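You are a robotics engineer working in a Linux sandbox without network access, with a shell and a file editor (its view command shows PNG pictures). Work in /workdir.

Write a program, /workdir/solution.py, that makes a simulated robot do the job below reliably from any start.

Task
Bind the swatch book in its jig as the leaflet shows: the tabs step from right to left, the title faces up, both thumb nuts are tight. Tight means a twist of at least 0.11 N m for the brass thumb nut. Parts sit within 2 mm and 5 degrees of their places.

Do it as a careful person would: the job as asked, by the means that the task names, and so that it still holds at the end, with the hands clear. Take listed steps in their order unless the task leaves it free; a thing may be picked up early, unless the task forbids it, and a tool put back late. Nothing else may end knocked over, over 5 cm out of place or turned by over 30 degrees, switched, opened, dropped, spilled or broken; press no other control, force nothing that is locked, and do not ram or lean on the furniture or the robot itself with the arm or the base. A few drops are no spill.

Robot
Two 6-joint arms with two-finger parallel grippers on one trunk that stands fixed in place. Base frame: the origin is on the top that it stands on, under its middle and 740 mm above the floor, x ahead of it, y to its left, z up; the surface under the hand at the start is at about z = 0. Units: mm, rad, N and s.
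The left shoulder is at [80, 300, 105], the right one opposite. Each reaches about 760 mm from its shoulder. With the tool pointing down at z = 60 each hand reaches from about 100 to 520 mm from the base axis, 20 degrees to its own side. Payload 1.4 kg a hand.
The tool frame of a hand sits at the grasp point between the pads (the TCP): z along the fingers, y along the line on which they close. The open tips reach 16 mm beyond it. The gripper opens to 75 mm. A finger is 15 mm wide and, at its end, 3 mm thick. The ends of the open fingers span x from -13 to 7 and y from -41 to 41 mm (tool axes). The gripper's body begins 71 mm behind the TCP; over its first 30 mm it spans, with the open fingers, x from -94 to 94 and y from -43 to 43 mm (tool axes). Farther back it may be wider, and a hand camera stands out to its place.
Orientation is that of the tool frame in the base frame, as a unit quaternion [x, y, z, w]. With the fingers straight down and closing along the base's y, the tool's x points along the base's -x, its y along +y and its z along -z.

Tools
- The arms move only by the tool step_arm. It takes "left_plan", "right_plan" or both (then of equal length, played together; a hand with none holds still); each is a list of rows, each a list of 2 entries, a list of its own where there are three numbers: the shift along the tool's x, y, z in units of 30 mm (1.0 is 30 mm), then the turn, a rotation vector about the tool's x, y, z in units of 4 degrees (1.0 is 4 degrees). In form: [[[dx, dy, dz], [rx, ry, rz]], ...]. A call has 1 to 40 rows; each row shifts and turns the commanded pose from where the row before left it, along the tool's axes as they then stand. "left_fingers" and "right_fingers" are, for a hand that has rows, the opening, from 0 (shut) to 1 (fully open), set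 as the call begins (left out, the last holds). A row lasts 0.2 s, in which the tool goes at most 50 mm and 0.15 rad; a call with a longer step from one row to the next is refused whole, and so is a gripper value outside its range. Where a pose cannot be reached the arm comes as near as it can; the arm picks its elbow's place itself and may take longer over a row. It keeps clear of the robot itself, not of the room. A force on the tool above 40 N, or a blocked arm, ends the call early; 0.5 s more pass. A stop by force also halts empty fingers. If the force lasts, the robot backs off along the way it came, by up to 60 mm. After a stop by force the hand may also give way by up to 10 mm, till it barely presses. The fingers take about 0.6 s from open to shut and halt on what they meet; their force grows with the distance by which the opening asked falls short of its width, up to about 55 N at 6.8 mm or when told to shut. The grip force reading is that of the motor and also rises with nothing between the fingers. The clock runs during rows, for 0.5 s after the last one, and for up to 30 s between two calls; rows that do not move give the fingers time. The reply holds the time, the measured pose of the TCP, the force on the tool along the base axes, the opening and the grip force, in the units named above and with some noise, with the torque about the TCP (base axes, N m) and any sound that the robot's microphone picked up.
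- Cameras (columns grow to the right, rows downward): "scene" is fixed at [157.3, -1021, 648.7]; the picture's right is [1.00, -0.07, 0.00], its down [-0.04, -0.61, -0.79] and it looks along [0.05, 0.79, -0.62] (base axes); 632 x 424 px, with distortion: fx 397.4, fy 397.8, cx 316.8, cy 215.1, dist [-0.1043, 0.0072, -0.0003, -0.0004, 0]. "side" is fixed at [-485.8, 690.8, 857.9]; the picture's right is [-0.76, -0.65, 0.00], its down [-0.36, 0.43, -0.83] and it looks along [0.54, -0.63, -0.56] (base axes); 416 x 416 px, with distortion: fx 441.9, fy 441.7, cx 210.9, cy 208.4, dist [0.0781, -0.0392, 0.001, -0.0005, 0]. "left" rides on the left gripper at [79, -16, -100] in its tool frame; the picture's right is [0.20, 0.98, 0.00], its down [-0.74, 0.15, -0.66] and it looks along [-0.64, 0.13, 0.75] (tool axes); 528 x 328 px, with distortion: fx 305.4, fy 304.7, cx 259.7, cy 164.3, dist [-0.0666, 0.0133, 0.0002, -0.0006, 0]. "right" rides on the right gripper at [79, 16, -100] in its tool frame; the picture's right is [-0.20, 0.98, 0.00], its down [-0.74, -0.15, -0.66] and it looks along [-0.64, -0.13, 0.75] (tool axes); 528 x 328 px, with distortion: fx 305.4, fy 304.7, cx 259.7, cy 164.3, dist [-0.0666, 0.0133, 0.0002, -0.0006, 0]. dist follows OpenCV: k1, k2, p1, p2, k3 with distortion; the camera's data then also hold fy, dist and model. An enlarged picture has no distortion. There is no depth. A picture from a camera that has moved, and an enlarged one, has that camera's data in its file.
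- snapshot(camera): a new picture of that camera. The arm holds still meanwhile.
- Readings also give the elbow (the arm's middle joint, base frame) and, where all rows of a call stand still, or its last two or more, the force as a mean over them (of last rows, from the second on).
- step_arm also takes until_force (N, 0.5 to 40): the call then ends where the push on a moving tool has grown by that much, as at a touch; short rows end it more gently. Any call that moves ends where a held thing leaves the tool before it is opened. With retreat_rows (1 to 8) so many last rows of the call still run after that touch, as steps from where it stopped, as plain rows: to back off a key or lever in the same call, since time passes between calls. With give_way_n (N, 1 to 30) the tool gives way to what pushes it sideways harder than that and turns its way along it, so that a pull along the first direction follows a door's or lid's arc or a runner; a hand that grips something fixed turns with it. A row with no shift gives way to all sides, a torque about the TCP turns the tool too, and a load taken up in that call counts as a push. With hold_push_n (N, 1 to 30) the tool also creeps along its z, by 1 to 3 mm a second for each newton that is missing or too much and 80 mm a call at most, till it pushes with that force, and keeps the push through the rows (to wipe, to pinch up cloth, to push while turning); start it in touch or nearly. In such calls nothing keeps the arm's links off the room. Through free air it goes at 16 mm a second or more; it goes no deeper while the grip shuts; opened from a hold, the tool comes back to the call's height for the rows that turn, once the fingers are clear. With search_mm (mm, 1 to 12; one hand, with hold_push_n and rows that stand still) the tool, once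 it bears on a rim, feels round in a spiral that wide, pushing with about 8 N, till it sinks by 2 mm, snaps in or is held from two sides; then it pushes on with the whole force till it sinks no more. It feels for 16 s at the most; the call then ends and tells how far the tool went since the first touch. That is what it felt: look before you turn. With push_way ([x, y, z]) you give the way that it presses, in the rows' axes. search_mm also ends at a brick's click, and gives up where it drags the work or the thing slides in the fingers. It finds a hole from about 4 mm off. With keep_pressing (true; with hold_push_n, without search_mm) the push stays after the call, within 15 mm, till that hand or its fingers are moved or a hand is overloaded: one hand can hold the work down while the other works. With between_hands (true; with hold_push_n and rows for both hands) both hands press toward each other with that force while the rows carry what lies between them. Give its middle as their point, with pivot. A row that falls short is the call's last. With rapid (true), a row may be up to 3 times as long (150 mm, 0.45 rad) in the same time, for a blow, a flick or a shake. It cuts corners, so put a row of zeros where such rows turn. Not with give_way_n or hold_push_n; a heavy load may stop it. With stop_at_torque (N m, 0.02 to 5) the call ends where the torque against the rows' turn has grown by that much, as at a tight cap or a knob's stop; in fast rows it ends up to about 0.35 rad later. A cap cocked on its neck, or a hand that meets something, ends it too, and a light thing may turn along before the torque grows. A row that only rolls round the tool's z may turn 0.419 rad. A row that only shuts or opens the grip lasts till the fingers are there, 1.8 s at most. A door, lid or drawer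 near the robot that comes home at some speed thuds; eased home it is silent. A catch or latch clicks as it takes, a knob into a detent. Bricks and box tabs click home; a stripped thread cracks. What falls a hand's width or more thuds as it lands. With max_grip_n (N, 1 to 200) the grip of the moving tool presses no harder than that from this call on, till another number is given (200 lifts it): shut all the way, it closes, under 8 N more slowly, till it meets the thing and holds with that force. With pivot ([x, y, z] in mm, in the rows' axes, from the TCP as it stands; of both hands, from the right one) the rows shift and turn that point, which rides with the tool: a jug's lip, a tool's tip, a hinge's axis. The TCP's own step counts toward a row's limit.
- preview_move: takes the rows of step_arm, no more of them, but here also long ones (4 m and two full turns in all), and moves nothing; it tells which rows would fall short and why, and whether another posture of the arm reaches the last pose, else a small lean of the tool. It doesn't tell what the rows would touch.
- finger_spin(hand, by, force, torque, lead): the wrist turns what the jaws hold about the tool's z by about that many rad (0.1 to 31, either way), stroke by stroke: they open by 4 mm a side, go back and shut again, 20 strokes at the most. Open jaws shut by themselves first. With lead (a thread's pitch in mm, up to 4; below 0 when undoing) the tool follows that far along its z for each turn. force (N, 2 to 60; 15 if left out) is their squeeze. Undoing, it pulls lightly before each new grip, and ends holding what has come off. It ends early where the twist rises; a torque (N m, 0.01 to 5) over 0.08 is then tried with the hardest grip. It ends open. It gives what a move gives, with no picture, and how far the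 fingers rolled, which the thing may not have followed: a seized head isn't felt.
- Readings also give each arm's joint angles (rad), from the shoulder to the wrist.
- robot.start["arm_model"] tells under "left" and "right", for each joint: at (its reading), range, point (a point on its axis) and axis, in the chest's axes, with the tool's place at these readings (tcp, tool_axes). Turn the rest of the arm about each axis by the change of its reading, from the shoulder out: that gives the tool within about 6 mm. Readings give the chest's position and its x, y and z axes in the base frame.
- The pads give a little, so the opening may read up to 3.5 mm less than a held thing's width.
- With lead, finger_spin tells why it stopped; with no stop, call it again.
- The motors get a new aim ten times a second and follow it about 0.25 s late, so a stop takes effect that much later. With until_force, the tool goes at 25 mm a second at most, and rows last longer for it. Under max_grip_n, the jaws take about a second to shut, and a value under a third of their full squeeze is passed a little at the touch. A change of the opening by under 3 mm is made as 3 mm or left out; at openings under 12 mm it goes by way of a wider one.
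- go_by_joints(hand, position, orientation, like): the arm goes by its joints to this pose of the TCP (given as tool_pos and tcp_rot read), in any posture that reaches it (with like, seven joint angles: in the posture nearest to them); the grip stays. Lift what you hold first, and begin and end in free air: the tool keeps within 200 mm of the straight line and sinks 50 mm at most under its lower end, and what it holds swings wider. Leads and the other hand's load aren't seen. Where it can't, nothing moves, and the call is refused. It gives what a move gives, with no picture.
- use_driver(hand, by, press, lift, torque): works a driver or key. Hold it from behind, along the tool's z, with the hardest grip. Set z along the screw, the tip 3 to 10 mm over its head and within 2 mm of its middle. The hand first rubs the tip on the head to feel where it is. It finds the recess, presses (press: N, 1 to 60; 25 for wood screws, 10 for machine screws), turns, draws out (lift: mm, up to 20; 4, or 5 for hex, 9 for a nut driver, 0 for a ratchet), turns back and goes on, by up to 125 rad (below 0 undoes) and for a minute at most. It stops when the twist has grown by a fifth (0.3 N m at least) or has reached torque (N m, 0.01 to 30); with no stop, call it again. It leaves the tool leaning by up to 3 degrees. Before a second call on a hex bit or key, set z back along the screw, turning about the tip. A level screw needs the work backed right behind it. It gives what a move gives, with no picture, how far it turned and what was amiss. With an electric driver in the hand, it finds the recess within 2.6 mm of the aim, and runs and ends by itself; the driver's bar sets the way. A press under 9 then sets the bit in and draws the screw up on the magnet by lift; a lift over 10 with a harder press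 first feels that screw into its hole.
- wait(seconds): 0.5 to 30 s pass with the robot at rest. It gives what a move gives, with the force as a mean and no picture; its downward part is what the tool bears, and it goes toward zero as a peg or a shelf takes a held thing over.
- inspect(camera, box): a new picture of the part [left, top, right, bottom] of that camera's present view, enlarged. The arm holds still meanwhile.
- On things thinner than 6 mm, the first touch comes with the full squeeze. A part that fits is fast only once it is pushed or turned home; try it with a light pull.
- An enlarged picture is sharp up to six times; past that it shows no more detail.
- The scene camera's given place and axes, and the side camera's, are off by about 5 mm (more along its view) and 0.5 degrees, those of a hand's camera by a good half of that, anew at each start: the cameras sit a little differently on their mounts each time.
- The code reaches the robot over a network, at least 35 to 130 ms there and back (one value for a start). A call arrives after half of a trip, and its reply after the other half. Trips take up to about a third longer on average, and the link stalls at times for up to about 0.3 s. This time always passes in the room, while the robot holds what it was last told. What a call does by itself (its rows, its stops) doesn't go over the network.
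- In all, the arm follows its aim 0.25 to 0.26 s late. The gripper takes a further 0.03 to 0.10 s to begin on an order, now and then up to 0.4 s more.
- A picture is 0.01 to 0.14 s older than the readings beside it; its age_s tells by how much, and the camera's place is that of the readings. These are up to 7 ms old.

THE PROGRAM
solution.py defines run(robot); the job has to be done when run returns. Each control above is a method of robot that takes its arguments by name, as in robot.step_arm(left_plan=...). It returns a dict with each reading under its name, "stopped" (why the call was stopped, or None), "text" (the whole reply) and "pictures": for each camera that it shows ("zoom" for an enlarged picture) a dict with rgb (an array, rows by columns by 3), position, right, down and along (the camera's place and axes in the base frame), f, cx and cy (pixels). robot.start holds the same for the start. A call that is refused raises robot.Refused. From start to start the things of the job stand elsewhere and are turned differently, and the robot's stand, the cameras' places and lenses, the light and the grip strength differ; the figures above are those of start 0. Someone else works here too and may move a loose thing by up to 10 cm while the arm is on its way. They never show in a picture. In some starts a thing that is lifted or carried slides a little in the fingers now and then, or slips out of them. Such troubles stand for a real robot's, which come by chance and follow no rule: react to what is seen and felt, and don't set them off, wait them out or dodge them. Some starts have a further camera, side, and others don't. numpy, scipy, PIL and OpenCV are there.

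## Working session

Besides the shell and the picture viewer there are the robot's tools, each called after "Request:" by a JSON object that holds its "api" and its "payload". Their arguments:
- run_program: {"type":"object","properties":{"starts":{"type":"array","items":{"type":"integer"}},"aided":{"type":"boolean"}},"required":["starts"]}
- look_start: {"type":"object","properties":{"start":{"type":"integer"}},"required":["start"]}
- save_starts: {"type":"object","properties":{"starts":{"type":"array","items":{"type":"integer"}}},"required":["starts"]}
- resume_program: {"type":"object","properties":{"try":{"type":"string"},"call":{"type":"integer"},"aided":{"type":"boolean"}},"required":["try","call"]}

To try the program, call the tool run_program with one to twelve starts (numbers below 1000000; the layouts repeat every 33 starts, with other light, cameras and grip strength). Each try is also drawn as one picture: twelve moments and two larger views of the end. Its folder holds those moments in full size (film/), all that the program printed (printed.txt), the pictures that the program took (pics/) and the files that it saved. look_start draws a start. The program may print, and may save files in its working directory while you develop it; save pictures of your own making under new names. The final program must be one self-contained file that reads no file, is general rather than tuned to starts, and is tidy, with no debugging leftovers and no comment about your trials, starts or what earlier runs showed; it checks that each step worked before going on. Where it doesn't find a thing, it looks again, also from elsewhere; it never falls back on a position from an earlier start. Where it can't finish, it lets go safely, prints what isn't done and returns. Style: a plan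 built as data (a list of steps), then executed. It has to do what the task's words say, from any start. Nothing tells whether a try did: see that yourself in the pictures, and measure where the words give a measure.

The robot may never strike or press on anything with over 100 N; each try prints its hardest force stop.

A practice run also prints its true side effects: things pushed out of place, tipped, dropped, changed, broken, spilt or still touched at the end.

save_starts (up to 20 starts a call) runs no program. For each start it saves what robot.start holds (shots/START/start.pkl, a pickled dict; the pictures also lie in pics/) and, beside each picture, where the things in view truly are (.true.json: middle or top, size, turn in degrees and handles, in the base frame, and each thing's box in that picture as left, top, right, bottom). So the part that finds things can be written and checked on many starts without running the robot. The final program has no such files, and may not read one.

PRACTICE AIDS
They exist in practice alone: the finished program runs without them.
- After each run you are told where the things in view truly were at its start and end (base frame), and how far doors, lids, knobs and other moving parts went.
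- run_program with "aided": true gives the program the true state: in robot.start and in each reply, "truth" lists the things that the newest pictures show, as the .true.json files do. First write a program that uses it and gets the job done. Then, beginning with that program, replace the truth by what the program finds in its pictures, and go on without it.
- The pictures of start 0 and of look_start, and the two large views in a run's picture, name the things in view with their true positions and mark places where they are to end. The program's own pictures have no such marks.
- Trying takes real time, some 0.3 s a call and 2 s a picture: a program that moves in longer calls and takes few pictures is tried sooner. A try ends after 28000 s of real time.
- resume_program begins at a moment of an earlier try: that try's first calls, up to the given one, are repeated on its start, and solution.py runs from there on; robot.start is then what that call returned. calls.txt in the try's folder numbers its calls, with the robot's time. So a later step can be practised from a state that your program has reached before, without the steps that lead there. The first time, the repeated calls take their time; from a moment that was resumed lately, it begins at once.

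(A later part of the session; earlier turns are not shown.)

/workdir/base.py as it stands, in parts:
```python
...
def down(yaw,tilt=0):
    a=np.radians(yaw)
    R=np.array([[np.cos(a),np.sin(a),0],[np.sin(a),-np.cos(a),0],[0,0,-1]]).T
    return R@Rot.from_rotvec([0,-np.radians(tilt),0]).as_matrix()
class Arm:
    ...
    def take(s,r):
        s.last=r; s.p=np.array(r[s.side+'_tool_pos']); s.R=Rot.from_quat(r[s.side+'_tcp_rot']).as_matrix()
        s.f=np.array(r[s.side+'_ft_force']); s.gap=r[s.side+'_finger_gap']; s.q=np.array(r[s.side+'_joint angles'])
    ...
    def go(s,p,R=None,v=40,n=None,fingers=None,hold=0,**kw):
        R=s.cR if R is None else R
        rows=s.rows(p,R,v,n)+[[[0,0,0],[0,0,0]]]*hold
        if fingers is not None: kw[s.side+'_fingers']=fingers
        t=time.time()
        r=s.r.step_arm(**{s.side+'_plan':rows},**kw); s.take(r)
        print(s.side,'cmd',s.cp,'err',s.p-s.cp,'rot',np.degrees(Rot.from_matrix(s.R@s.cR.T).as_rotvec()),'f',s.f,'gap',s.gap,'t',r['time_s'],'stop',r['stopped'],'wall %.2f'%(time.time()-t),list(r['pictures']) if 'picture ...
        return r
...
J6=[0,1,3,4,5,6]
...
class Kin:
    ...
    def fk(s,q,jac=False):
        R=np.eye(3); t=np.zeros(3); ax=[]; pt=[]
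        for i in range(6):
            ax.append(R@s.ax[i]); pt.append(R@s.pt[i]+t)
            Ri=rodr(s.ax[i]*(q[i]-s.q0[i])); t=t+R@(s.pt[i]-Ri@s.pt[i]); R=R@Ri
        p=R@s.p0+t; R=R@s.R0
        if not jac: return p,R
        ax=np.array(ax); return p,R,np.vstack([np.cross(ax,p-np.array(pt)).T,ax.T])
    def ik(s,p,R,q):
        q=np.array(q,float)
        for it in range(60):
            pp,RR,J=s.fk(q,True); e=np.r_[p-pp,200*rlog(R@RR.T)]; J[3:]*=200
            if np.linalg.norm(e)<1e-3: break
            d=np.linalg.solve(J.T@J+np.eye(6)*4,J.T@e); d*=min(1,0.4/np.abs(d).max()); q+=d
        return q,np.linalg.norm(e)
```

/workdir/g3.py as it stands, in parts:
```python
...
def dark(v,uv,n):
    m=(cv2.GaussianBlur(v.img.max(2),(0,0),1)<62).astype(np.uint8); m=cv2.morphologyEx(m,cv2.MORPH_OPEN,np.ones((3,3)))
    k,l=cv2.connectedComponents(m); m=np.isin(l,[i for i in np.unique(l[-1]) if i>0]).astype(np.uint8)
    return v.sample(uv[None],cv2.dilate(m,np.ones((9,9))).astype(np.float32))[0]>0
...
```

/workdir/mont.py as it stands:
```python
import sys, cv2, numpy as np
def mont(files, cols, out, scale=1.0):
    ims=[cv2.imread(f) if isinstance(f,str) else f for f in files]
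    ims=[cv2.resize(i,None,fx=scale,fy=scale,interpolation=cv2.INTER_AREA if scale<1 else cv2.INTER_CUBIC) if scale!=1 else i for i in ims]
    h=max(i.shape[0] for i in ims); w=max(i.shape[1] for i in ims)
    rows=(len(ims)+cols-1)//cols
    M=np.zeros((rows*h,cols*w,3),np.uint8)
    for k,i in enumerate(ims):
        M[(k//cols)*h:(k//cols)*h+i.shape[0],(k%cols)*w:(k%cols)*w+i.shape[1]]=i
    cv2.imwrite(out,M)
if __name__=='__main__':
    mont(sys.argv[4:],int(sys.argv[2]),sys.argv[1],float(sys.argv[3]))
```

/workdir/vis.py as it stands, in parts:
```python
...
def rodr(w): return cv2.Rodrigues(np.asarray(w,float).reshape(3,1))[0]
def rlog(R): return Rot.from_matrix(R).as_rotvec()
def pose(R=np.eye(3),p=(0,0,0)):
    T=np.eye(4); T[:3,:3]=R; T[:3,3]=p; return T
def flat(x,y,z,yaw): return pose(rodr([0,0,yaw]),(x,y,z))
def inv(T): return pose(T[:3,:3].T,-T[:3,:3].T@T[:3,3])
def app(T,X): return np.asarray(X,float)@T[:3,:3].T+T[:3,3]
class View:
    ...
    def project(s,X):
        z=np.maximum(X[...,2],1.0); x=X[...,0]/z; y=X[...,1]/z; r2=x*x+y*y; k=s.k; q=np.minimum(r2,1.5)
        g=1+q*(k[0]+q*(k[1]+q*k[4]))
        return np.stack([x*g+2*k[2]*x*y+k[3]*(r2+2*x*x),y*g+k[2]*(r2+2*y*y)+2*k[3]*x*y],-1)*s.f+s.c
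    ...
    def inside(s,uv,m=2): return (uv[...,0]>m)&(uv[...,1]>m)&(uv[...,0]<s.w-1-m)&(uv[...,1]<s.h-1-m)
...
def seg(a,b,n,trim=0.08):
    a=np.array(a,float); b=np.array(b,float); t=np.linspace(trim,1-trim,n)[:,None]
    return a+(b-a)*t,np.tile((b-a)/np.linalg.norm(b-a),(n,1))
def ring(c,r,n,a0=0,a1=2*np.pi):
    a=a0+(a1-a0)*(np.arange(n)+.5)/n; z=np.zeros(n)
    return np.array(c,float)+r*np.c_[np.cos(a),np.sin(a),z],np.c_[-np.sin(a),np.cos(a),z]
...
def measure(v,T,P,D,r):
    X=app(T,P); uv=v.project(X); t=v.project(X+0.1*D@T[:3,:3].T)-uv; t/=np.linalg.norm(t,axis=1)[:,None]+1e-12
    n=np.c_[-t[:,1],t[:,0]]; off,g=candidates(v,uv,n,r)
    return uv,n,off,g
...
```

View /workdir/v/m.png

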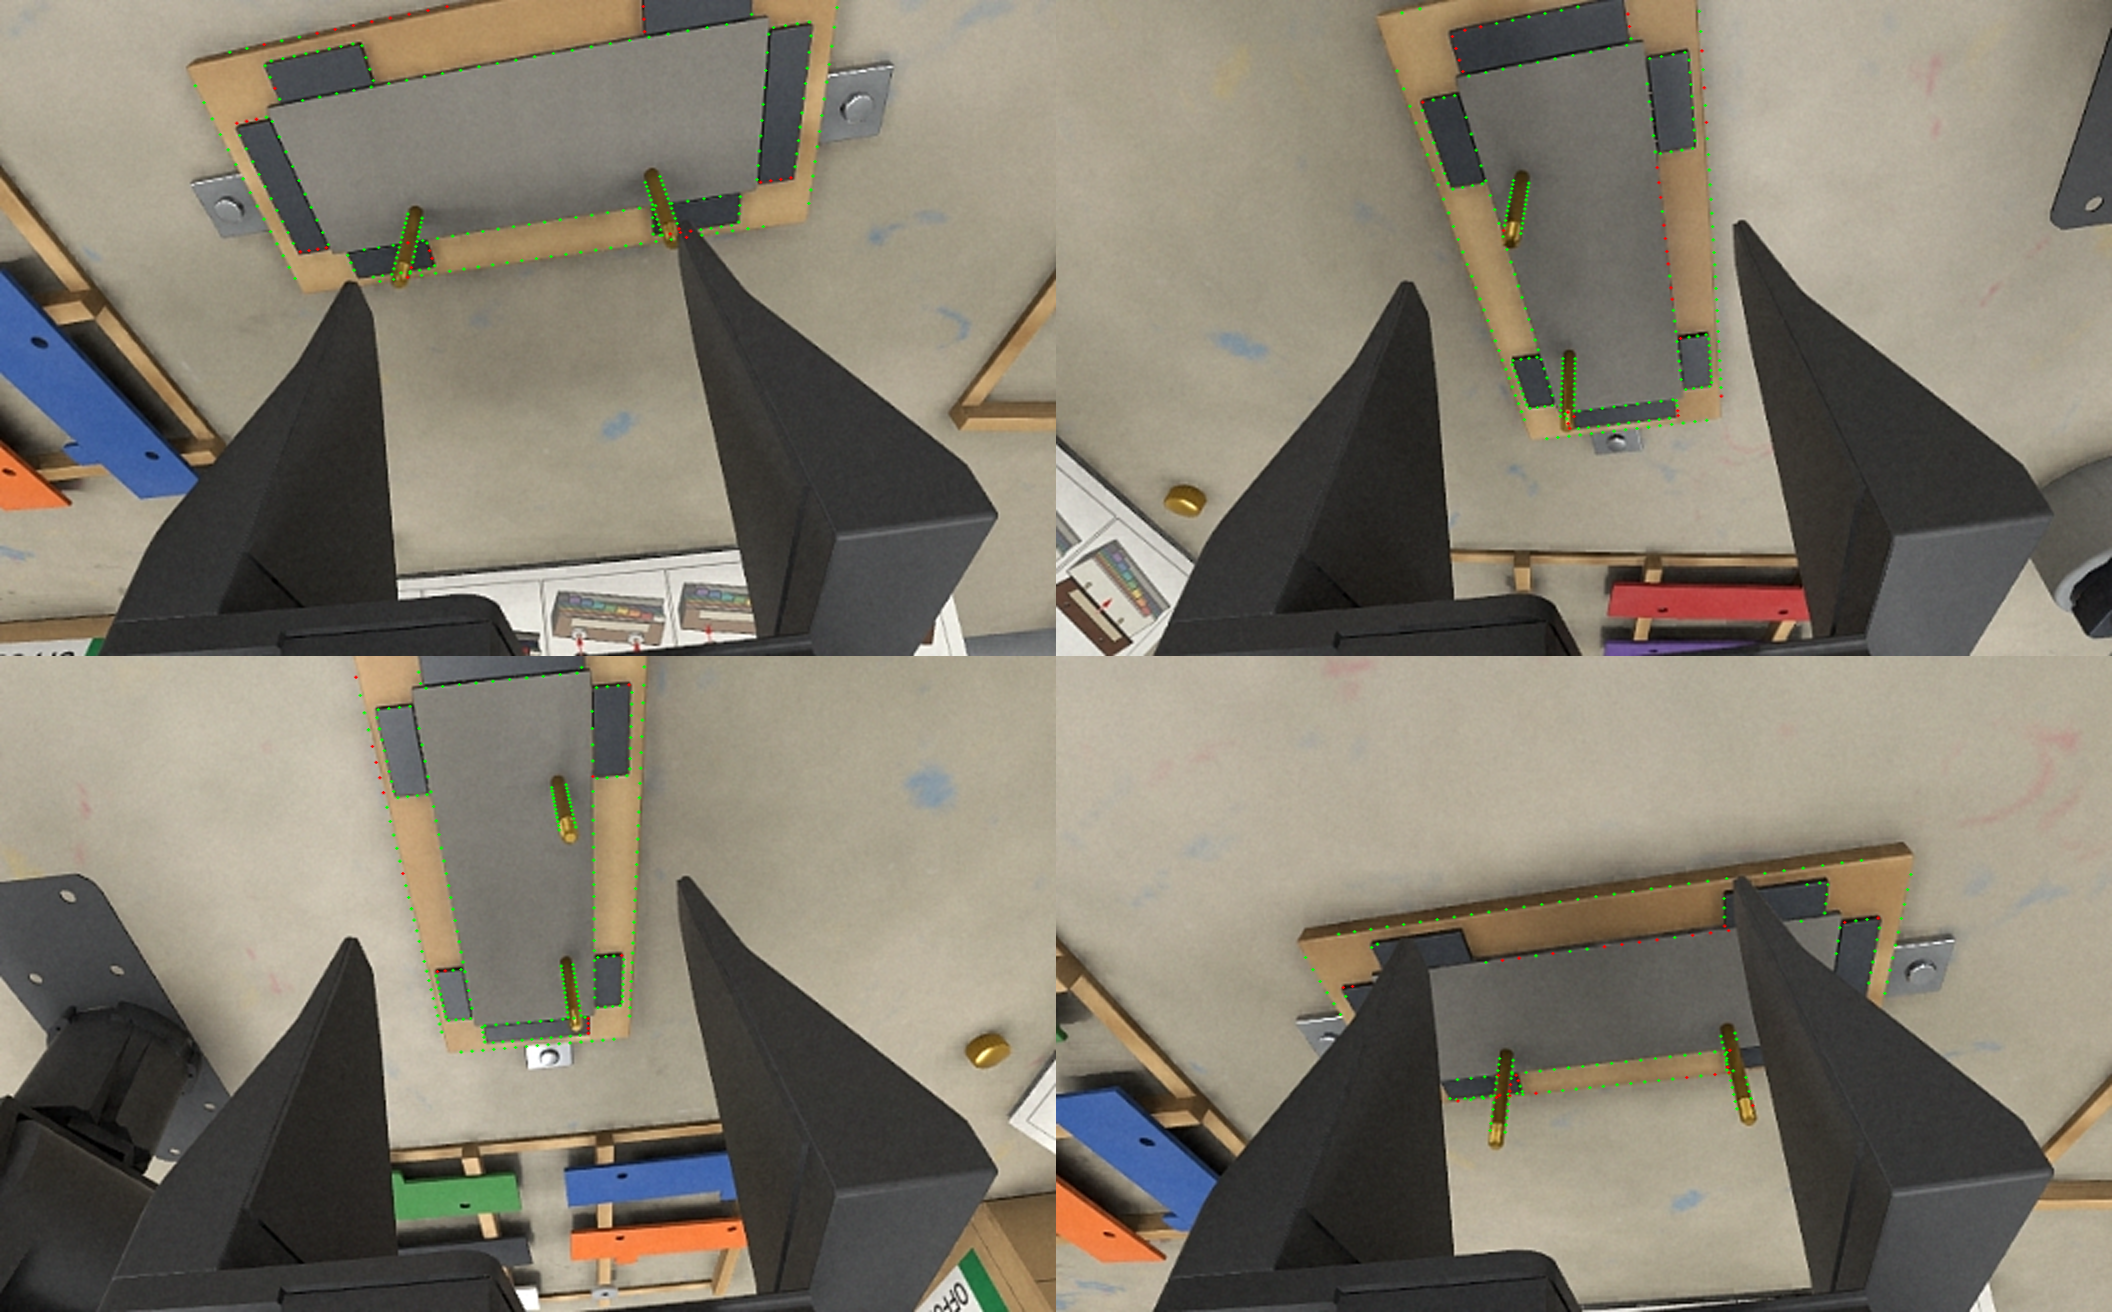

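```bash
cd /workdir; cat > g4.py <<'E'
from vis import *
from g3 import fit,dark
from mont import mont
from scipy.optimize import least_squares
G=dict(px=95,py=45,pz=8,cx=75,cy=28,ex0=75.5,ex1=87.5,ey=24,bz=10.5,sx0=40,sx1=70,sy0=28.5,sy1=40.5,ox=40,oy=16,r=2.5,dx=0,dy=0,top=51,ch=1.0)
keys=[k for k in G if k not in('cx',)]
def model(G,eye,eye0):
    S=[];g=type('g',(),G)
    def rect(x0,x1,y0,y1,z,zb,nx,ny,mode,skip=()):
        x0,x1=sorted((x0,x1)); y0,y1=sorted((y0,y1))
        for k,(a,b,n,face) in enumerate((((x0,y0),(x1,y0),nx,eye0[1]<y0),((x1,y0),(x1,y1),ny,eye0[0]>x1),((x1,y1),(x0,y1),nx,eye0[1]>y1),((x0,y1),(x0,y0),ny,eye0[0]<x0))):
            if k in skip: continue
            for zz in ([z] if not face else {'sil':[zb],'both':[z,zb],'top':[z]}[mode]): S.append(seg((*a,zz),(*b,zz),n))
    rect(-g.px,g.px,-g.py,g.py,g.pz,0,40,20,'both'); rect(-g.cx+g.dx,g.cx+g.dx,-g.cy+g.dy,g.cy+g.dy,11,8,30,14,'top')
    for s in (1,-1):
        rect(s*g.ex0,s*g.ex1,-g.ey,g.ey,g.bz,g.pz,6,14,'sil',(3 if s>0 else 1,))
        for t in (1,-1): rect(s*g.sx0,s*g.sx1,t*g.sy0,t*g.sy1,g.bz,g.pz,10,6,'sil',(0 if t>0 else 2,))
        c=np.array([s*g.ox+g.dx,g.oy+g.dy,0]); d=(eye-c)[:2]; d/=np.linalg.norm(d); n=np.array([-d[1],d[0],0])
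        for t in (1,-1): S.append(seg(c+t*g.r*n+[0,0,11],c+t*g.r*n+[0,0,48],16))
        a=np.arctan2(d[1],d[0]); S.append(ring(c+[0,0,11],g.r,5,a-1,a+1))
        S.append(ring(c+[0,0,g.top],g.r-g.ch,6,a+np.pi-.6,a+np.pi+.6))
    return np.vstack([s[0] for s in S]),np.vstack([s[1] for s in S])
obs=pickle.load(open('obs_jig.pkl','rb'))
for run in '058':
  O=[o for o in obs if o[6]==run and o[2].sum()>150]; g=dict(G); Ts=[o[1] for o in O]
  for rnd in range(2):
    M=[]
    for i,(o,T) in enumerate(zip(O,Ts)):
        e0=inv(T)[:3,3]; P,D=model(g,e0,e0)
        for v in [o[0]]+[View(z) for z in o[5]['zooms']]:
            z=v.f[0]/300
            uv,n,off,gr=measure(v,T,P,D,int(2+z)); ok=v.inside(uv)&(~dark(v,uv,n) if z<1.3 else True)
            k=np.argmax(np.minimum(gr,15)*np.exp(-off**2/2/(0.8*z)**2),1); e=off[np.arange(len(k)),k]; ok&=np.abs(e)<1+z*.5
            M.append((i,v,e0,ok,(uv+n*e[:,None])[ok],n[ok]))
    def res(x):
        gg=dict(g); gg.update(zip(keys,x)); out=[]; cache={}
        for i,v,e0,ok,u,n in M:
            d=x[len(keys)+6*i:][:6]; T=pose(rodr(d[3:]/100)@Ts[i][:3,:3],Ts[i][:3,3]+d[:3])
            if i not in cache: cache[i]=model(gg,e0,e0)[0]
            out.append(((v.project(app(T,cache[i][ok]))-u)*n).sum(1))
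        return np.concatenate(out+[[(gg['pz']-8)*100]])
    r=least_squares(res,np.r_[[g[k] for k in keys],np.zeros(6*len(O))],loss='soft_l1',f_scale=.3,max_nfev=6)
    g.update(zip(keys,r.x)); Ts=[pose(rodr(d[3:]/100)@T[:3,:3],T[:3,3]+d[:3]) for T,d in zip(Ts,r.x[len(keys):].reshape(-1,6))]
  print(run,{k:round(float(v),2) for k,v in g.items()},np.median(np.abs(r.fun)))
  pickle.dump([(o[5],T) for o,T in zip(O,Ts)],open(f'jigposes{run}.pkl','wb'))
E
time python3 g4.py
```

```text
0 {'px': 94.74, 'py': 45.02, 'pz': 8.0, 'cx': 75.0, 'cy': 27.93, 'ex0': 75.5, 'ex1': 87.87, 'ey': 24.11, 'bz': 10.79, 'sx0': 40.19, 'sx1': 69.98, 'sy0': 28.5, 'sy1': 40.38, 'ox': 40.08, 'oy': 16.11, 'r': 2.45, 'dx': 0.03, 'dy': -0.24, 'top': 49.92, 'ch': -0.03} 0.2299691382661634
5 {'px': 94.7, 'py': 45.14, 'pz': 8.0, 'cx': 75.0, 'cy': 27.95, 'ex0': 33.07, 'ex1': 87.57, 'ey': 24.17, 'bz': 10.62, 'sx0': 40.22, 'sx1': 70.03, 'sy0': 2.88, 'sy1': 40.39, 'ox': 40.04, 'oy': 16.06, 'r': 2.45, 'dx': 0.08, 'dy': -0.22, 'top': 50.58, 'ch': 0.48} 0.2084328253760979
8 {'px': 94.72, 'py': 44.98, 'pz': 8.0, 'cx': 75.0, 'cy': 27.97, 'ex0': 70.39, 'ex1': 87.71, 'ey': 24.21, 'bz': 10.45, 'sx0': 40.19, 'sx1': 70.15, 'sy0': 39.39, 'sy1': 40.52, 'ox': 40.08, 'oy': 16.04, 'r': 2.45, 'dx': 0.04, 'dy': -0.32, 'top': 50.44, 'ch': 0.32} 0.22767529644652254
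real	0m11.660s
user	0m12.788s
sys	0m0.096s
```

```bash
cd /workdir; cat > g5.py <<'E'
from vis import *
from base import Kin,J6
from scipy.optimize import least_squares
Tj=flat(264,-220,0,-np.pi/2)
for run in '058':
    O=pickle.load(open(f'jigposes{run}.pkl','rb')); K=Kin(pickle.load(open(f'shots/{run}/start.pkl','rb')),'right')
    D=[]
    for x,T in O:
        v=View(x['pic']); tool=pose(x['R'],x['p']); true=Tj@inv(T)@inv(v.T)@tool
        p,R,J=K.fk(x['q'][J6],True); qc,_=K.ik(x['cp'],x['cR'],x['q'][J6])
        D.append((np.r_[true[:3,3]-x['p'],rlog(true[:3,:3]@x['R'].T)],J,x['R'],np.sign(qc-x['q'][J6]),qc-x['q'][J6]))
        #print((inv(tool)@v.T)[:3,3])
    for name,mk in (('joint+mount',lambda e,J,R,s,d:np.c_[J,np.kron(np.eye(2),R)]),('world+mount',lambda e,J,R,s,d:np.c_[np.eye(6),np.kron(np.eye(2),R)]),('joint+world+mount',lambda e,J,R,s,d:np.c_[J,np.eye(6)[:,:3],np.kron(np.eye(2),R)]),('joint+mount+back',lambda e,J,R,s,d:np.c_[J,np.kron(np.eye(2),R),J*s])):
        W=np.tile([1,1,1,150,150,150],len(D)); A=np.vstack([mk(*d) for d in D])*W[:,None]; b=np.concatenate([d[0] for d in D])*W
        sc=np.linalg.norm(A,axis=0); x=np.linalg.solve((A/sc).T@(A/sc)+1e-4*np.eye(A.shape[1]),(A/sc).T@b)/sc
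        r=(b-A@x).reshape(-1,6); print(run,name,r.std(0),'\n    ',np.where(np.abs(sc)>20,np.degrees(x),x))
        if name=='joint+world+mount': print(np.c_[r,[d[4]*1000 for d in D]])
E
python3 g5.py
```

```text
0 joint+mount [0.64 0.85 0.74 0.37 0.59 0.51] 
     [ 1.65 -1.74  1.17 -1.4   1.6   1.11  2.87 -0.01 -0.5  -0.21 -0.45 -0.72]
0 world+mount [0.56 0.62 1.36 0.26 0.57 0.53] 
     [-0.3   2.08  5.69 -0.81 -2.36  0.65  2.88 -0.13  4.53 -0.12 -0.55 -0.62]
0 joint+world+mount [0.42 0.66 0.43 0.37 0.58 0.51] 
     [ 0.17 -0.34 -0.06 -1.58  1.63  0.33 -7.93  3.39  4.67  3.18  0.    4.17 -0.22 -0.46 -1.42]
[[  0.19  -0.39  -0.01   0.28   0.19   0.26  13.9  -18.03  20.02 -28.33  15.72  18.83]
 [  0.3   -0.56  -0.33   0.07   0.68  -0.09  13.9   -6.8   16.46 -28.99  15.72  16.83]
 [  0.67   0.32  -0.44  -0.    -0.48  -0.81   9.66 -21.71  10.09  22.3   11.71 -12.54]
 [ -0.3   -0.22   0.06   0.13  -0.58  -0.47   3.65 -16.98  14.55  23.14  10.71 -17.21]
 [ -0.01   0.55  -0.    -0.01   1.     0.81 -10.15 -13.93  12.67 -24.02  10.71 -19.01]
 [ -0.49  -1.06   0.87  -0.82   0.11  -0.19   5.32  20.74   7.06 -23.09  10.71  12.46]
 [  0.02   1.12  -0.2   -0.06   0.3    0.31  -4.67 -20.36  16.28  25.81  10.72 -13.14]
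 [  0.09   0.96  -0.2    0.1   -0.41   0.9   -5.52 -20.32  11.55  20.43   8.74  20.54]
 [  0.69  -0.67   0.61   0.38   0.38  -0.14   7.08 -18.36  19.71  -6.67  10.77  17.54]
 [  0.01   0.51   0.32   0.28   0.47   0.35  -5.33 -24.89  17.26 -23.7    8.76 -13.86]
 [ -0.65  -0.06   0.13   0.3   -0.85  -0.48   6.06  15.13 -22.71   4.24   8.72 -17.  ]
 [ -0.53  -0.52  -0.79  -0.72  -0.76  -0.46   8.15 -15.09  14.59 -24.83  10.72  15.08]]
0 joint+mount+back [0.46 0.59 0.61 0.42 0.51 0.2 ] 
     [ 1.69 -1.84  1.44 -1.53  0.81  0.95  2.86  0.53 -0.91 -0.26 -0.45 -0.59 -0.2  -0.13 -0.2  -0.13  0.81 -0.08]
5 joint+mount [0.43 0.7  0.41 0.3  0.48 0.47] 
     [-0.42 -0.66  0.36 -0.27 -1.7  -0.67 -3.26 -3.21  3.2  -0.24 -0.1  -0.86]
5 world+mount [0.45 0.8  1.04 0.3  0.51 0.46] 
     [-1.65  2.85 -3.79  1.73  0.06 -1.19 -3.26 -3.37 -1.39 -0.34 -0.15 -2.29]
5 joint+world+mount [0.34 0.68 0.28 0.3  0.48 0.47] 
     [-1.49 -0.13 -0.02 -0.41 -1.68 -1.18 -3.64  3.28  1.04 -3.11 -3.2   3.85 -0.25 -0.11 -1.43]
[[ -0.23  -0.12  -0.09   0.12  -0.25   0.06   6.96 -20.42  16.38 -19.47  17.84   9.95]
 [  0.06  -0.61  -0.41   0.1    0.46  -0.11   6.96 -10.15  20.79 -19.15  15.84   7.95]
 [  0.27   0.27  -0.52   0.1   -0.75  -0.58   6.74 -24.11  10.45  20.15  17.84 -16.41]
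 [  0.13  -0.07   0.28  -0.13  -0.36  -0.73   0.68 -19.37  14.84  20.    17.82 -22.13]
 [  0.28   0.69  -0.24  -0.3    0.51   0.48 -13.17 -15.28   7.92 -15.18  15.82 -19.98]
 [ -0.62  -1.2    0.47  -0.65  -0.18  -0.32  -1.62  12.38   4.36 -14.27  13.82   0.57]
 [  0.11   0.83   0.1    0.03   0.38   0.39  -9.65 -19.72  19.53  16.66  13.81 -16.06]
 [ -0.07   0.68  -0.01   0.42  -0.22   0.9   -7.44 -21.66  15.81   6.36  13.84  13.68]
 [  0.66  -1.13   0.21   0.21   0.81  -0.22  14.21 -18.65  15.91 -16.74  15.82  20.73]
 [ -0.18   0.58   0.08  -0.21   0.15   0.4   -8.24 -16.13  15.44 -23.79  13.82 -11.72]
 [ -0.4    0.1    0.12   0.38  -0.61  -0.28   8.12  18.68 -26.23  -4.95  11.84 -14.89]]
5 joint+mount+back [0.27 0.49 0.39 0.29 0.43 0.32] 
     [-0.41 -0.69  0.53 -0.45 -0.84 -0.63 -3.16 -2.96  2.54 -0.28 -0.1  -0.91 -0.15 -0.07 -0.04 -0.08 -0.84 -0.04]
8 joint+mount [0.58 0.93 1.12 0.4  0.53 0.55] 
     [ 1.44 -2.6   2.19 -2.45  0.65 -0.05 -0.36 -1.12 -3.04  0.14 -0.08  0.3 ]
8 world+mount [0.53 0.66 1.33 0.36 0.44 0.55] 
     [-1.31  3.7   0.54  0.37 -2.86  1.77 -0.4  -1.94 -1.59  0.18 -0.2   0.58]
8 joint+world+mount [0.35 0.55 0.36 0.39 0.53 0.55] 
     [ -0.12  -0.04  -0.22  -2.59   0.69  -0.77 -12.97   1.88   0.27   0.18  -1.19  -1.97   0.13  -0.08  -0.54]
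[[  0.14  -0.33   0.28   0.38   0.15   0.32   7.4  -11.44   3.88 -17.01  17.78  14.28]
 [  0.11  -0.49  -0.36   0.2    0.48  -0.02   5.4   -2.21   7.34 -19.7   15.78  12.28]
 [  0.56   0.38  -0.51   0.18  -0.53  -0.8   10.21 -18.31   7.11  18.64  15.77 -21.05]
 [ -0.24   0.26   0.35  -0.26  -0.1   -0.63   1.03 -20.78  16.66  18.59  13.78 -21.89]
 [  0.     0.25  -0.12  -0.19   0.49   0.75  -7.83 -17.77  14.81 -19.57  10.78 -18.75]
 [ -0.44  -1.14   0.33  -0.66   0.08  -0.3    8.73  11.94  13.23 -19.7    8.78  12.81]
 [ -0.02   0.83  -0.17  -0.04   0.57   0.4   -7.49 -21.19  19.39  19.27   8.79 -18.01]
 [ -0.23   0.49  -0.05   0.23  -0.29   0.95  -8.12 -18.54  15.19   6.77   8.8   17.89]
 [  0.79  -0.55   0.51   0.34   0.63  -0.08   3.19 -13.5   15.28 -20.35   8.82   8.6 ]
 [ -0.13   0.6    0.42   0.51   0.27   0.45  -6.21 -18.02  16.86 -23.4    8.82 -16.81]
 [ -0.43   0.06  -0.08  -0.13  -0.96  -0.56  11.52  12.68 -17.79 -11.46   8.78 -14.61]
 [ -0.13  -0.35  -0.6   -0.78  -0.86  -0.49   9.8  -22.45  16.37 -19.49  10.78  16.68]]
8 joint+mount+back [0.44 0.85 0.93 0.43 0.67 0.25] 
     [ 1.48 -2.6   2.88 -3.    0.33 -0.08 -0.4  -0.84 -5.4   0.11 -0.09  0.32 -0.15 -0.04 -0.2  -0.04  0.33 -0.07]
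```

```bash
cd /workdir; cat > e4.py <<'E'
def run(robot):
    A=Arm(robot,'right'); K=Kin(robot.start,'right'); log=[]; rng=np.random.default_rng(0)
    A.cp=np.array([264,-220,110.]); A.cR=down(200)
    r=robot.go_by_joints(hand='right',position=A.cp.tolist(),orientation=Rot.from_matrix(A.cR).as_quat().tolist()); A.take(r); print(r['text'])
    A.go([264,-220,100],down(270))
    qc,_=K.ik(A.cp,A.cR,A.q[J6])
    def now():
        q=A.q[J6].copy(); p,R,J=K.fk(q,True); e=np.r_[(A.p-p)/.05,rlog(A.R@R.T)/.0006]; J=J/np.array([.05]*3+[.0006]*3)[:,None]
        return q+np.linalg.solve(J.T@J+np.eye(6)/.0003**2,J.T@e)
    def goq(*qs):
        rows=[]
        for q in qs: rows+=A.rows(*K.fk(q))
        A.take(robot.step_arm(right_plan=rows)); return now()
    m=1e-3; up=[];dn=[]
    for k in range(3):
        c=qc+40*m; up.append(c-goq(c)); c=qc-40*m; dn.append(c-goq(c))
    print(np.array(up)*1000,np.array(dn)*1000); up=np.mean(up,0); dn=np.mean(dn,0); mid=(up+dn)/2
    q=now()
    for mode in 'ABCDE':
        for k in range(40):
            s=np.where(rng.random(6)<0.5+(qc-q)/m/30,1,-1); d=s*rng.uniform(1,14,6)*m; lag=np.where(s>0,up,dn); t=q+d
            if mode=='A': c=[t+lag]
            if mode=='B': c=[t+lag+s*4*m,t+lag]
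            if mode=='C': c=[t+dn-15*m,t+dn-15*m,t+up]
            if mode=='D': c=[t+lag+s*10*m,t+mid]
            if mode=='E': c=[t+mid+(up-dn)/2*a*(-1)**i for i,a in enumerate((2.5,2.2,2.,1.8,1.6,1.4,1.2,1.))]
            q2=goq(*c); log.append((mode,q,t,q2,up,dn)); q=q2
    pickle.dump(log,open('e4.pkl','wb'))
E
cat base.py e4.py > solution.py
```

```text
(no output)
```

Request:
{"api": "run_program", "payload": {"starts": [0,8], "aided": true}}

```text
start 0: the program ran to its end; ended at 358 s after 208 calls; force stops 0; side effects: none; picture: runs/008_start0/film.png
truly, at the start (base frame, mm): black swatch board middle [169.0, -523.0, 14.0], turned -177.0 degrees; purple swatch board middle [241.0, 141.0, 14.0], turned 169.0 degrees; blue swatch board middle [349.0, -447.0, 14.0], turned 2.0 degrees; teal swatch board middle [415.0, 94.0, 14.0], turned -10.0 degrees; green swatch board middle [169.0, -437.0, 14.0], turned -179.0 degrees; yellow swatch board middle [257.0, 226.0, 14.0], turned 171.0 degrees; orange swatch board middle [350.0, -533.0, 14.0], turned -1.0 degrees; red swatch board middle [221.0, 45.0, 14.0], turned -13.0 degrees; white swatch board middle [171.0, -621.0, 14.0], turned 0.0 degrees; brown front cover middle [433.0, 184.0, 14.0], turned -13.0 degrees; silver washer middle [350.0, 25.0, 14.0], turned -101.0 degrees; silver washer middle [301.0, -613.0, 14.0], turned -89.0 degrees; brass thumb nut middle [517.0, -100.0, 6.0], turned -174.0 degrees; brass thumb nut middle [510.0, -355.0, 6.0], turned -109.0 degrees; back cover middle [264.0, -220.0, 30.0], turned -90.0 degrees; slatted rest middle [328.0, 118.0, 6.0], turned -101.0 degrees
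truly, at the end (base frame, mm): black swatch board middle [169.0, -523.0, 14.0], turned -177.0 degrees; purple swatch board middle [241.0, 141.0, 14.0], turned 169.0 degrees; blue swatch board middle [349.0, -447.0, 14.0], turned 2.0 degrees; teal swatch board middle [415.0, 94.0, 14.0], turned -10.0 degrees; green swatch board middle [169.0, -437.0, 14.0], turned -179.0 degrees; yellow swatch board middle [257.0, 226.0, 14.0], turned 171.0 degrees; orange swatch board middle [350.0, -533.0, 14.0], turned -1.0 degrees; red swatch board middle [221.0, 45.0, 14.0], turned -13.0 degrees; white swatch board middle [171.0, -621.0, 14.0], turned 0.0 degrees; brown front cover middle [433.0, 184.0, 14.0], turned -13.0 degrees; silver washer middle [350.0, 25.0, 14.0], turned -101.0 degrees; silver washer middle [301.0, -613.0, 14.0], turned -89.0 degrees; brass thumb nut middle [517.0, -100.0, 6.0], turned -174.0 degrees; brass thumb nut middle [510.0, -355.0, 6.0], turned -109.0 degrees; back cover middle [264.0, -220.0, 30.0], turned -90.0 degrees; slatted rest middle [328.0, 118.0, 6.0], turned -101.0 degrees
time_s: 1.2
left_tool_pos: [398.3, 292.8, 115.4]
left_tcp_rot: [-0.005, 1.0, -0.009, -0.001]
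left_ft_force: [0.3, -0.2, 0.2]
left_wrist_torque: [0.02, -0.01, -0.01]
left_finger_gap: 75.2
left_grasp_force: 0.0
left_joint angles: [0.01, 0.433, 0.0, 1.335, 1.375, 1.553, 0.019]
left_elbow: [191.1, 299.1, 344.9]
right_tool_pos: [258.0, -220.9, 112.8]
right_tcp_rot: [-0.179, 0.984, 0.004, -0.023]
right_ft_force: [3.4, 1.2, 1.1]
right_wrist_torque: [0.03, 0.14, 0.03]
right_finger_gap: 75.2
right_grasp_force: 0.1
right_joint angles: [0.367, -0.014, 0.0, 1.897, 1.302, 1.555, 0.009]
right_elbow: [75.0, -294.0, 369.1]
chest position: [-0.0, 0.0, 105.0]
chest axes: [[1.0, 0.0, 0.0], [0.0, 1.0, 0.0], [0.0, 0.0, 1.0]]
right cmd [ 264. -220.  100.] err [-2.9 -0.7  0.1] rot [-0.08  1.7  -2.75] f [4.6 1.  2.3] gap 75.2 t 3.8 stop None wall 1.59 []
[[11.52 15.86 17.44 13.26 22.83 17.3 ]
 [11.14 14.64  7.1  29.83 19.21 26.02]
 [11.64 15.51  6.81 30.65 17.58 22.55]] [[ -7.15 -17.15 -22.08 -26.   -23.9  -24.73]
 [ -2.61 -15.54 -20.55 -26.42 -20.61 -15.85]
 [-12.13 -23.25 -18.03 -23.26 -22.54 -24.58]]

start 8: the program ran to its end; ended at 343 s after 208 calls; force stops 0; side effects: none; picture: runs/008_start8/film.png
truly, at the start (base frame, mm): black swatch board middle [133.0, -565.0, 14.0], turned -158.0 degrees; purple swatch board middle [228.0, 81.0, 14.0], turned 165.0 degrees; blue swatch board middle [278.0, -435.0, 14.0], turned 21.0 degrees; teal swatch board middle [399.0, 21.0, 14.0], turned -14.0 degrees; green swatch board middle [104.0, -484.0, 14.0], turned -160.0 degrees; yellow swatch board middle [251.0, 164.0, 14.0], turned 167.0 degrees; orange swatch board middle [307.0, -516.0, 14.0], turned 18.0 degrees; red swatch board middle [202.0, -14.0, 14.0], turned -17.0 degrees; white swatch board middle [166.0, -657.0, 14.0], turned 19.0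 degrees; brown front cover middle [423.0, 110.0, 14.0], turned -17.0 degrees; silver washer middle [329.0, -43.0, 14.0], turned -105.0 degrees; silver washer middle [287.0, -608.0, 14.0], turned -70.0 degrees; brass thumb nut middle [394.0, -208.0, 6.0], turned -68.0 degrees; brass thumb nut middle [343.0, -215.0, 6.0], turned 136.0 degrees; back cover middle [264.0, -220.0, 30.0], turned -90.0 degrees; leaflet middle [645.0, -231.0, 133.0], turned -91.0 degrees
truly, at the end (base frame, mm): black swatch board middle [133.0, -565.0, 14.0], turned -158.0 degrees; purple swatch board middle [228.0, 81.0, 14.0], turned 165.0 degrees; blue swatch board middle [278.0, -435.0, 14.0], turned 21.0 degrees; teal swatch board middle [399.0, 21.0, 14.0], turned -14.0 degrees; green swatch board middle [104.0, -484.0, 14.0], turned -160.0 degrees; yellow swatch board middle [251.0, 164.0, 14.0], turned 167.0 degrees; orange swatch board middle [307.0, -516.0, 14.0], turned 18.0 degrees; red swatch board middle [202.0, -14.0, 14.0], turned -17.0 degrees; white swatch board middle [166.0, -657.0, 14.0], turned 19.0 degrees; brown front cover middle [423.0, 110.0, 14.0], turned -17.0 degrees; silver washer middle [329.0, -43.0, 14.0], turned -105.0 degrees; silver washer middle [287.0, -608.0, 14.0], turned -70.0 degrees; brass thumb nut middle [394.0, -208.0, 6.0], turned -68.0 degrees; brass thumb nut middle [343.0, -215.0, 6.0], turned 136.0 degrees; back cover middle [264.0, -220.0, 30.0], turned -90.0 degrees; slatted rest middle [313.0, 51.0, 6.0], turned -105.0 degrees
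time_s: 1.2
left_tool_pos: [398.6, 292.6, 105.2]
left_tcp_rot: [-0.005, 1.0, -0.009, -0.001]
left_ft_force: [-0.3, -0.5, 0.1]
left_wrist_torque: [0.02, 0.03, 0.0]
left_finger_gap: 74.9
left_grasp_force: 0.1
left_joint angles: [0.01, 0.435, 0.0, 1.374, 1.337, 1.553, 0.021]
left_elbow: [191.0, 299.0, 345.1]
right_tool_pos: [258.6, -219.7, 112.4]
right_tcp_rot: [-0.179, 0.984, 0.005, -0.02]
right_ft_force: [2.1, 0.8, 1.2]
right_wrist_torque: [0.05, 0.13, 0.08]
right_finger_gap: 74.9
right_grasp_force: 0.0
right_joint angles: [0.368, -0.017, 0.0, 1.899, 1.297, 1.553, 0.009]
right_elbow: [73.9, -294.0, 368.9]
chest position: [0.1, 0.0, 104.9]
chest axes: [[1.0, 0.0, 0.0], [0.0, 1.0, 0.0], [0.0, 0.0, 1.0]]
right cmd [ 264. -220.  100.] err [-2.2 -0.9 -0.1] rot [-0.08  1.7  -2.84] f [5.2 1.5 2. ] gap 74.9 t 3.8 stop None wall 1.59 []
[[10.35 17.07 11.03 13.24 22.64 17.27]
 [ 5.    8.44 15.98 20.45 22.8  19.58]
 [11.57 12.29  8.46 22.75 24.77 26.3 ]] [[ -6.23 -11.63 -18.91 -26.03 -24.48 -19.54]
 [ -9.15 -17.2  -13.37 -27.05 -25.82 -26.31]
 [-11.38 -13.38 -23.11 -19.68 -24.43 -26.7 ]]
```

```bash
cd /workdir; cat > a4.py <<'E'
import pickle,numpy as np
np.set_printoptions(precision=1,suppress=True,linewidth=200)
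for s in '08':
    L=pickle.load(open(f'runs/008_start{s}/e4.pkl','rb'))
    for m in 'ABCDE':
        l=[x for x in L if x[0]==m]; d=np.array([x[2]-x[1] for x in l])*1000; e=np.array([x[3]-x[2] for x in l])*1000
        print(s,m,'bias',e.mean(0),'bias*sign',(e*np.sign(d)).mean(0),'std',e.std(0),'std*s',(e*np.sign(d)).std(0))
L=pickle.load(open(f'runs/008_start0/e4.pkl','rb'))
for m in 'AB':
  l=[x for x in L if x[0]==m]; d=np.array([x[2]-x[1] for x in l])*1000; a=np.array([x[3]-x[1] for x in l])*1000
  for j in range(6):
    o=np.argsort(d[:,j]); print(m,j,' '.join('%.0f:%.0f'%(d[i,j],a[i,j]) for i in o))
E
python3 a4.py
```

```text
0 A bias [ 2.5  0.4 -0.6 -0.9 -1.3  1. ] bias*sign [ 0.7 -1.3 -4.  -0.4  2.7  2.8] std [2.8 3.6 5.4 3.  3.4 4.3] std*s [3.7 3.4 3.7 3.1 2.5 3.4]
0 B bias [ 0.6  0.8  0.7 -1.5 -0.8 -0.1] bias*sign [ 2.7  0.8 -1.8  2.1  6.5  6.1] std [3.6 3.1 3.6 3.4 6.9 7. ] std*s [2.5 3.1 3.2 3.1 2.5 3.4]
0 C bias [ 2.4 -0.5 -3.8 -4.3  1.3  1.9] bias*sign [-0.9 -0.2 -1.5 -3.1 -0.1  0.1] std [3.5 3.  3.3 2.6 1.9 3.4] std*s [4.2 3.1 4.8 4.  2.3 3.9]
0 D bias [ 2.6  0.2  3.3 -5.  -0.8  1.6] bias*sign [ 0.3 -1.6 -3.5 -4.7 -0.4  0.2] std [2.5 3.  3.8 3.5 1.9 2.6] std*s [3.6 2.6 3.6 3.9 2.  3.1]
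0 E bias [-1.1  1.2  1.7 -7.6 -5.4 -5.5] bias*sign [-0.1  0.3 -0.5 -7.6 -3.6 -3.5] std [2.3 3.1 3.5 2.2 1.4 3.3] std*s [2.5 3.3 3.9 2.2 4.2 5.4]
8 A bias [-0.1  0.6  0.6 -1.4 -0.3 -0.2] bias*sign [-0.4 -4.6 -2.5 -0.5  4.3  3.1] std [3.4 5.3 3.8 2.4 5.1 5.1] std*s [3.4 2.8 2.8 2.8 2.7 4. ]
8 B bias [-0.4  0.4 -0.3 -1.  -0.1 -1.4] bias*sign [ 1.1 -1.7 -2.   2.   7.7  6.8] std [2.9 3.4 3.3 3.1 7.9 7.4] std*s [2.8 3.  2.7 2.6 2.  3.2]
8 C bias [-2.3 -4.8 -4.4 -1.1  3.6 -2.1] bias*sign [-1.2 -3.  -2.6 -0.4 -1.1 -1.7] std [3.  3.6 4.5 2.6 1.7 2.9] std*s [3.6 5.2 5.7 2.8 3.7 3.1]
8 D bias [ 0.2 -1.8 -0.  -0.6  1.  -0.6] bias*sign [-0.4 -3.2 -3.  -2.7 -0.4  0.3] std [2.9 4.1 4.2 3.5 1.8 2.8] std*s [2.9 3.2 2.9 2.3 2.  2.9]
8 E bias [-3.9 -5.6 -1.4  0.8 -6.3 -9.3] bias*sign [-2.4 -3.4 -0.9  0.3 -4.6 -8.9] std [2.7 2.7 3.2 2.2 1.8 3.1] std*s [4.1 5.2 3.3 2.3 4.7 4.1]
A 0 -13:-14 -13:-8 -13:-10 -13:-10 -13:-6 -13:-13 -12:-11 -12:-8 -11:-13 -10:-7 -10:-6 -10:-9 -9:-7 -9:-6 -8:-5 -7:-7 -4:-3 -4:-0 -4:-4 -3:-6 -3:-6 -2:-1 -2:-2 -2:-3 1:6 2:4 3:8 5:10 5:10 6:10 7:8 8:12 9:12 10:10 10:18 10:16 11:15 11:9 14:20 14:22
A 1 -14:-14 -13:-15 -13:-13 -12:-14 -12:-12 -12:-0 -12:-9 -11:-8 -11:-14 -10:-7 -9:-12 -9:-11 -7:-1 -7:-1 -6:-4 -6:-1 -5:-0 -5:-3 -3:-3 -2:-0 1:-1 3:3 4:3 4:7 6:7 6:4 6:7 7:6 8:2 9:3 9:13 9:4 10:13 11:10 11:7 12:8 12:16 13:14 13:8 14:17
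A 2 -14:-9 -12:-10 -12:-7 -11:-1 -11:-7 -10:-4 -10:-8 -10:-4 -5:1 -5:1 -4:-0 -3:-1 -2:0 -2:-0 -2:-1 -2:1 1:4 1:0 2:1 3:-3 3:1 3:1 4:1 6:2 6:0 7:1 8:8 8:3 8:-0 8:3 8:6 9:13 10:6 10:13 11:2 11:2 11:1 12:9 13:12 14:1
A 3 -13:-17 -13:-17 -12:-13 -12:-12 -10:-9 -10:-10 -9:-10 -9:-8 -9:-2 -8:-9 -7:-4 -6:-5 -4:-2 -4:-8 -2:-7 -1:-8 2:3 2:-1 2:2 3:5 3:2 5:4 5:4 5:3 6:5 6:7 7:5 9:10 9:12 9:9 10:12 10:6 11:16 12:9 13:14 13:9 13:7 13:8 13:11 14:8
A 4 -14:-21 -13:-14 -12:-17 -12:-17 -10:-17 -10:-14 -9:-15 -8:-9 -7:-16 -7:-11 -6:-14 -5:-7 -5:-12 -4:-6 -4:-7 -3:-9 -2:-2 3:6 3:5 4:6 4:6 4:4 5:7 5:6 5:7 6:7 7:11 7:9 8:10 8:10 9:7 9:11 10:11 11:11 12:11 12:14 12:13 13:12 13:14 14:15
A 5 -14:-14 -13:-14 -12:-12 -12:-17 -11:-10 -11:-9 -10:-16 -9:-12 -9:-8 -8:-9 -8:-5 -8:-11 -6:-11 -6:-5 -5:-1 -5:-14 -4:-7 -4:-7 -3:-5 -3:-4 -3:-8 1:5 2:9 2:8 2:4 3:5 3:6 4:12 5:5 6:15 6:11 8:14 9:17 10:12 11:13 12:13 12:19 13:11 13:15 14:18
B 0 -14:-16 -13:-14 -12:-10 -11:-14 -11:-13 -10:-17 -10:-14 -9:-9 -8:-11 -8:-13 -7:-14 -7:-9 -6:-6 -5:-5 -5:-6 -4:-1 -4:-4 -3:-6 -3:-4 -3:-3 -3:-3 -3:-6 -2:-5 2:2 2:9 3:10 3:7 5:9 6:9 7:9 8:11 8:10 9:15 9:12 9:14 10:13 12:18 12:15 13:19 13:14
B 1 -14:-12 -12:-14 -12:-13 -12:-7 -11:-10 -11:-12 -11:-10 -11:-7 -10:-6 -10:-6 -10:-14 -9:-12 -8:-5 -7:-14 -7:-12 -6:-6 -4:-3 -3:-5 -2:-2 1:2 1:4 3:7 4:6 4:1 4:4 4:9 6:8 6:9 7:5 7:12 8:5 10:16 10:15 11:11 11:7 11:18 12:12 13:13 13:12 13:16
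B 2 -14:-5 -13:-13 -12:-5 -12:-14 -10:-4 -10:-12 -9:-9 -9:-8 -8:-7 -8:-3 -7:-4 -7:-12 -7:-2 -7:-6 -7:-0 -6:-4 -5:-0 -5:-2 -4:-5 -4:-4 -3:-2 -2:-0 -2:-1 -1:-2 -1:-0 1:2 4:0 5:2 5:1 5:3 6:1 7:1 8:4 9:6 9:16 9:6 11:12 11:14 12:11 12:15
B 3 -13:-17 -12:-11 -12:-18 -11:-13 -9:-14 -9:-11 -9:-9 -8:-12 -8:-11 -7:-16 -6:-13 -5:-7 -4:-8 -3:-5 -1:-6 -1:-11 -1:-6 1:6 1:1 2:2 3:3 4:3 4:5 5:5 5:6 6:11 6:6 6:3 7:11 7:7 8:8 8:5 9:6 9:11 11:12 12:16 12:10 12:11 13:11 13:13
B 4 -14:-23 -14:-24 -13:-23 -11:-19 -10:-17 -10:-14 -9:-21 -9:-18 -9:-17 -8:-16 -7:-15 -6:-14 -6:-14 -4:-14 -4:-12 -4:-14 -3:-12 1:8 2:9 2:9 3:11 3:7 3:7 3:9 4:7 4:11 5:13 5:12 7:11 7:11 8:12 9:12 9:15 10:14 11:15 11:14 13:16 13:16 14:20 14:16
B 5 -13:-14 -13:-16 -13:-23 -11:-13 -10:-11 -8:-15 -7:-13 -7:-18 -7:-10 -6:-10 -6:-9 -5:-9 -5:-14 -4:-12 -3:-7 -3:-12 -3:-12 -3:-12 -3:-5 -3:-15 -1:-7 3:10 4:5 4:13 4:10 5:10 5:11 5:12 6:14 6:17 6:14 8:5 9:17 9:12 10:17 10:17 11:19 11:23 11:14 11:18
```

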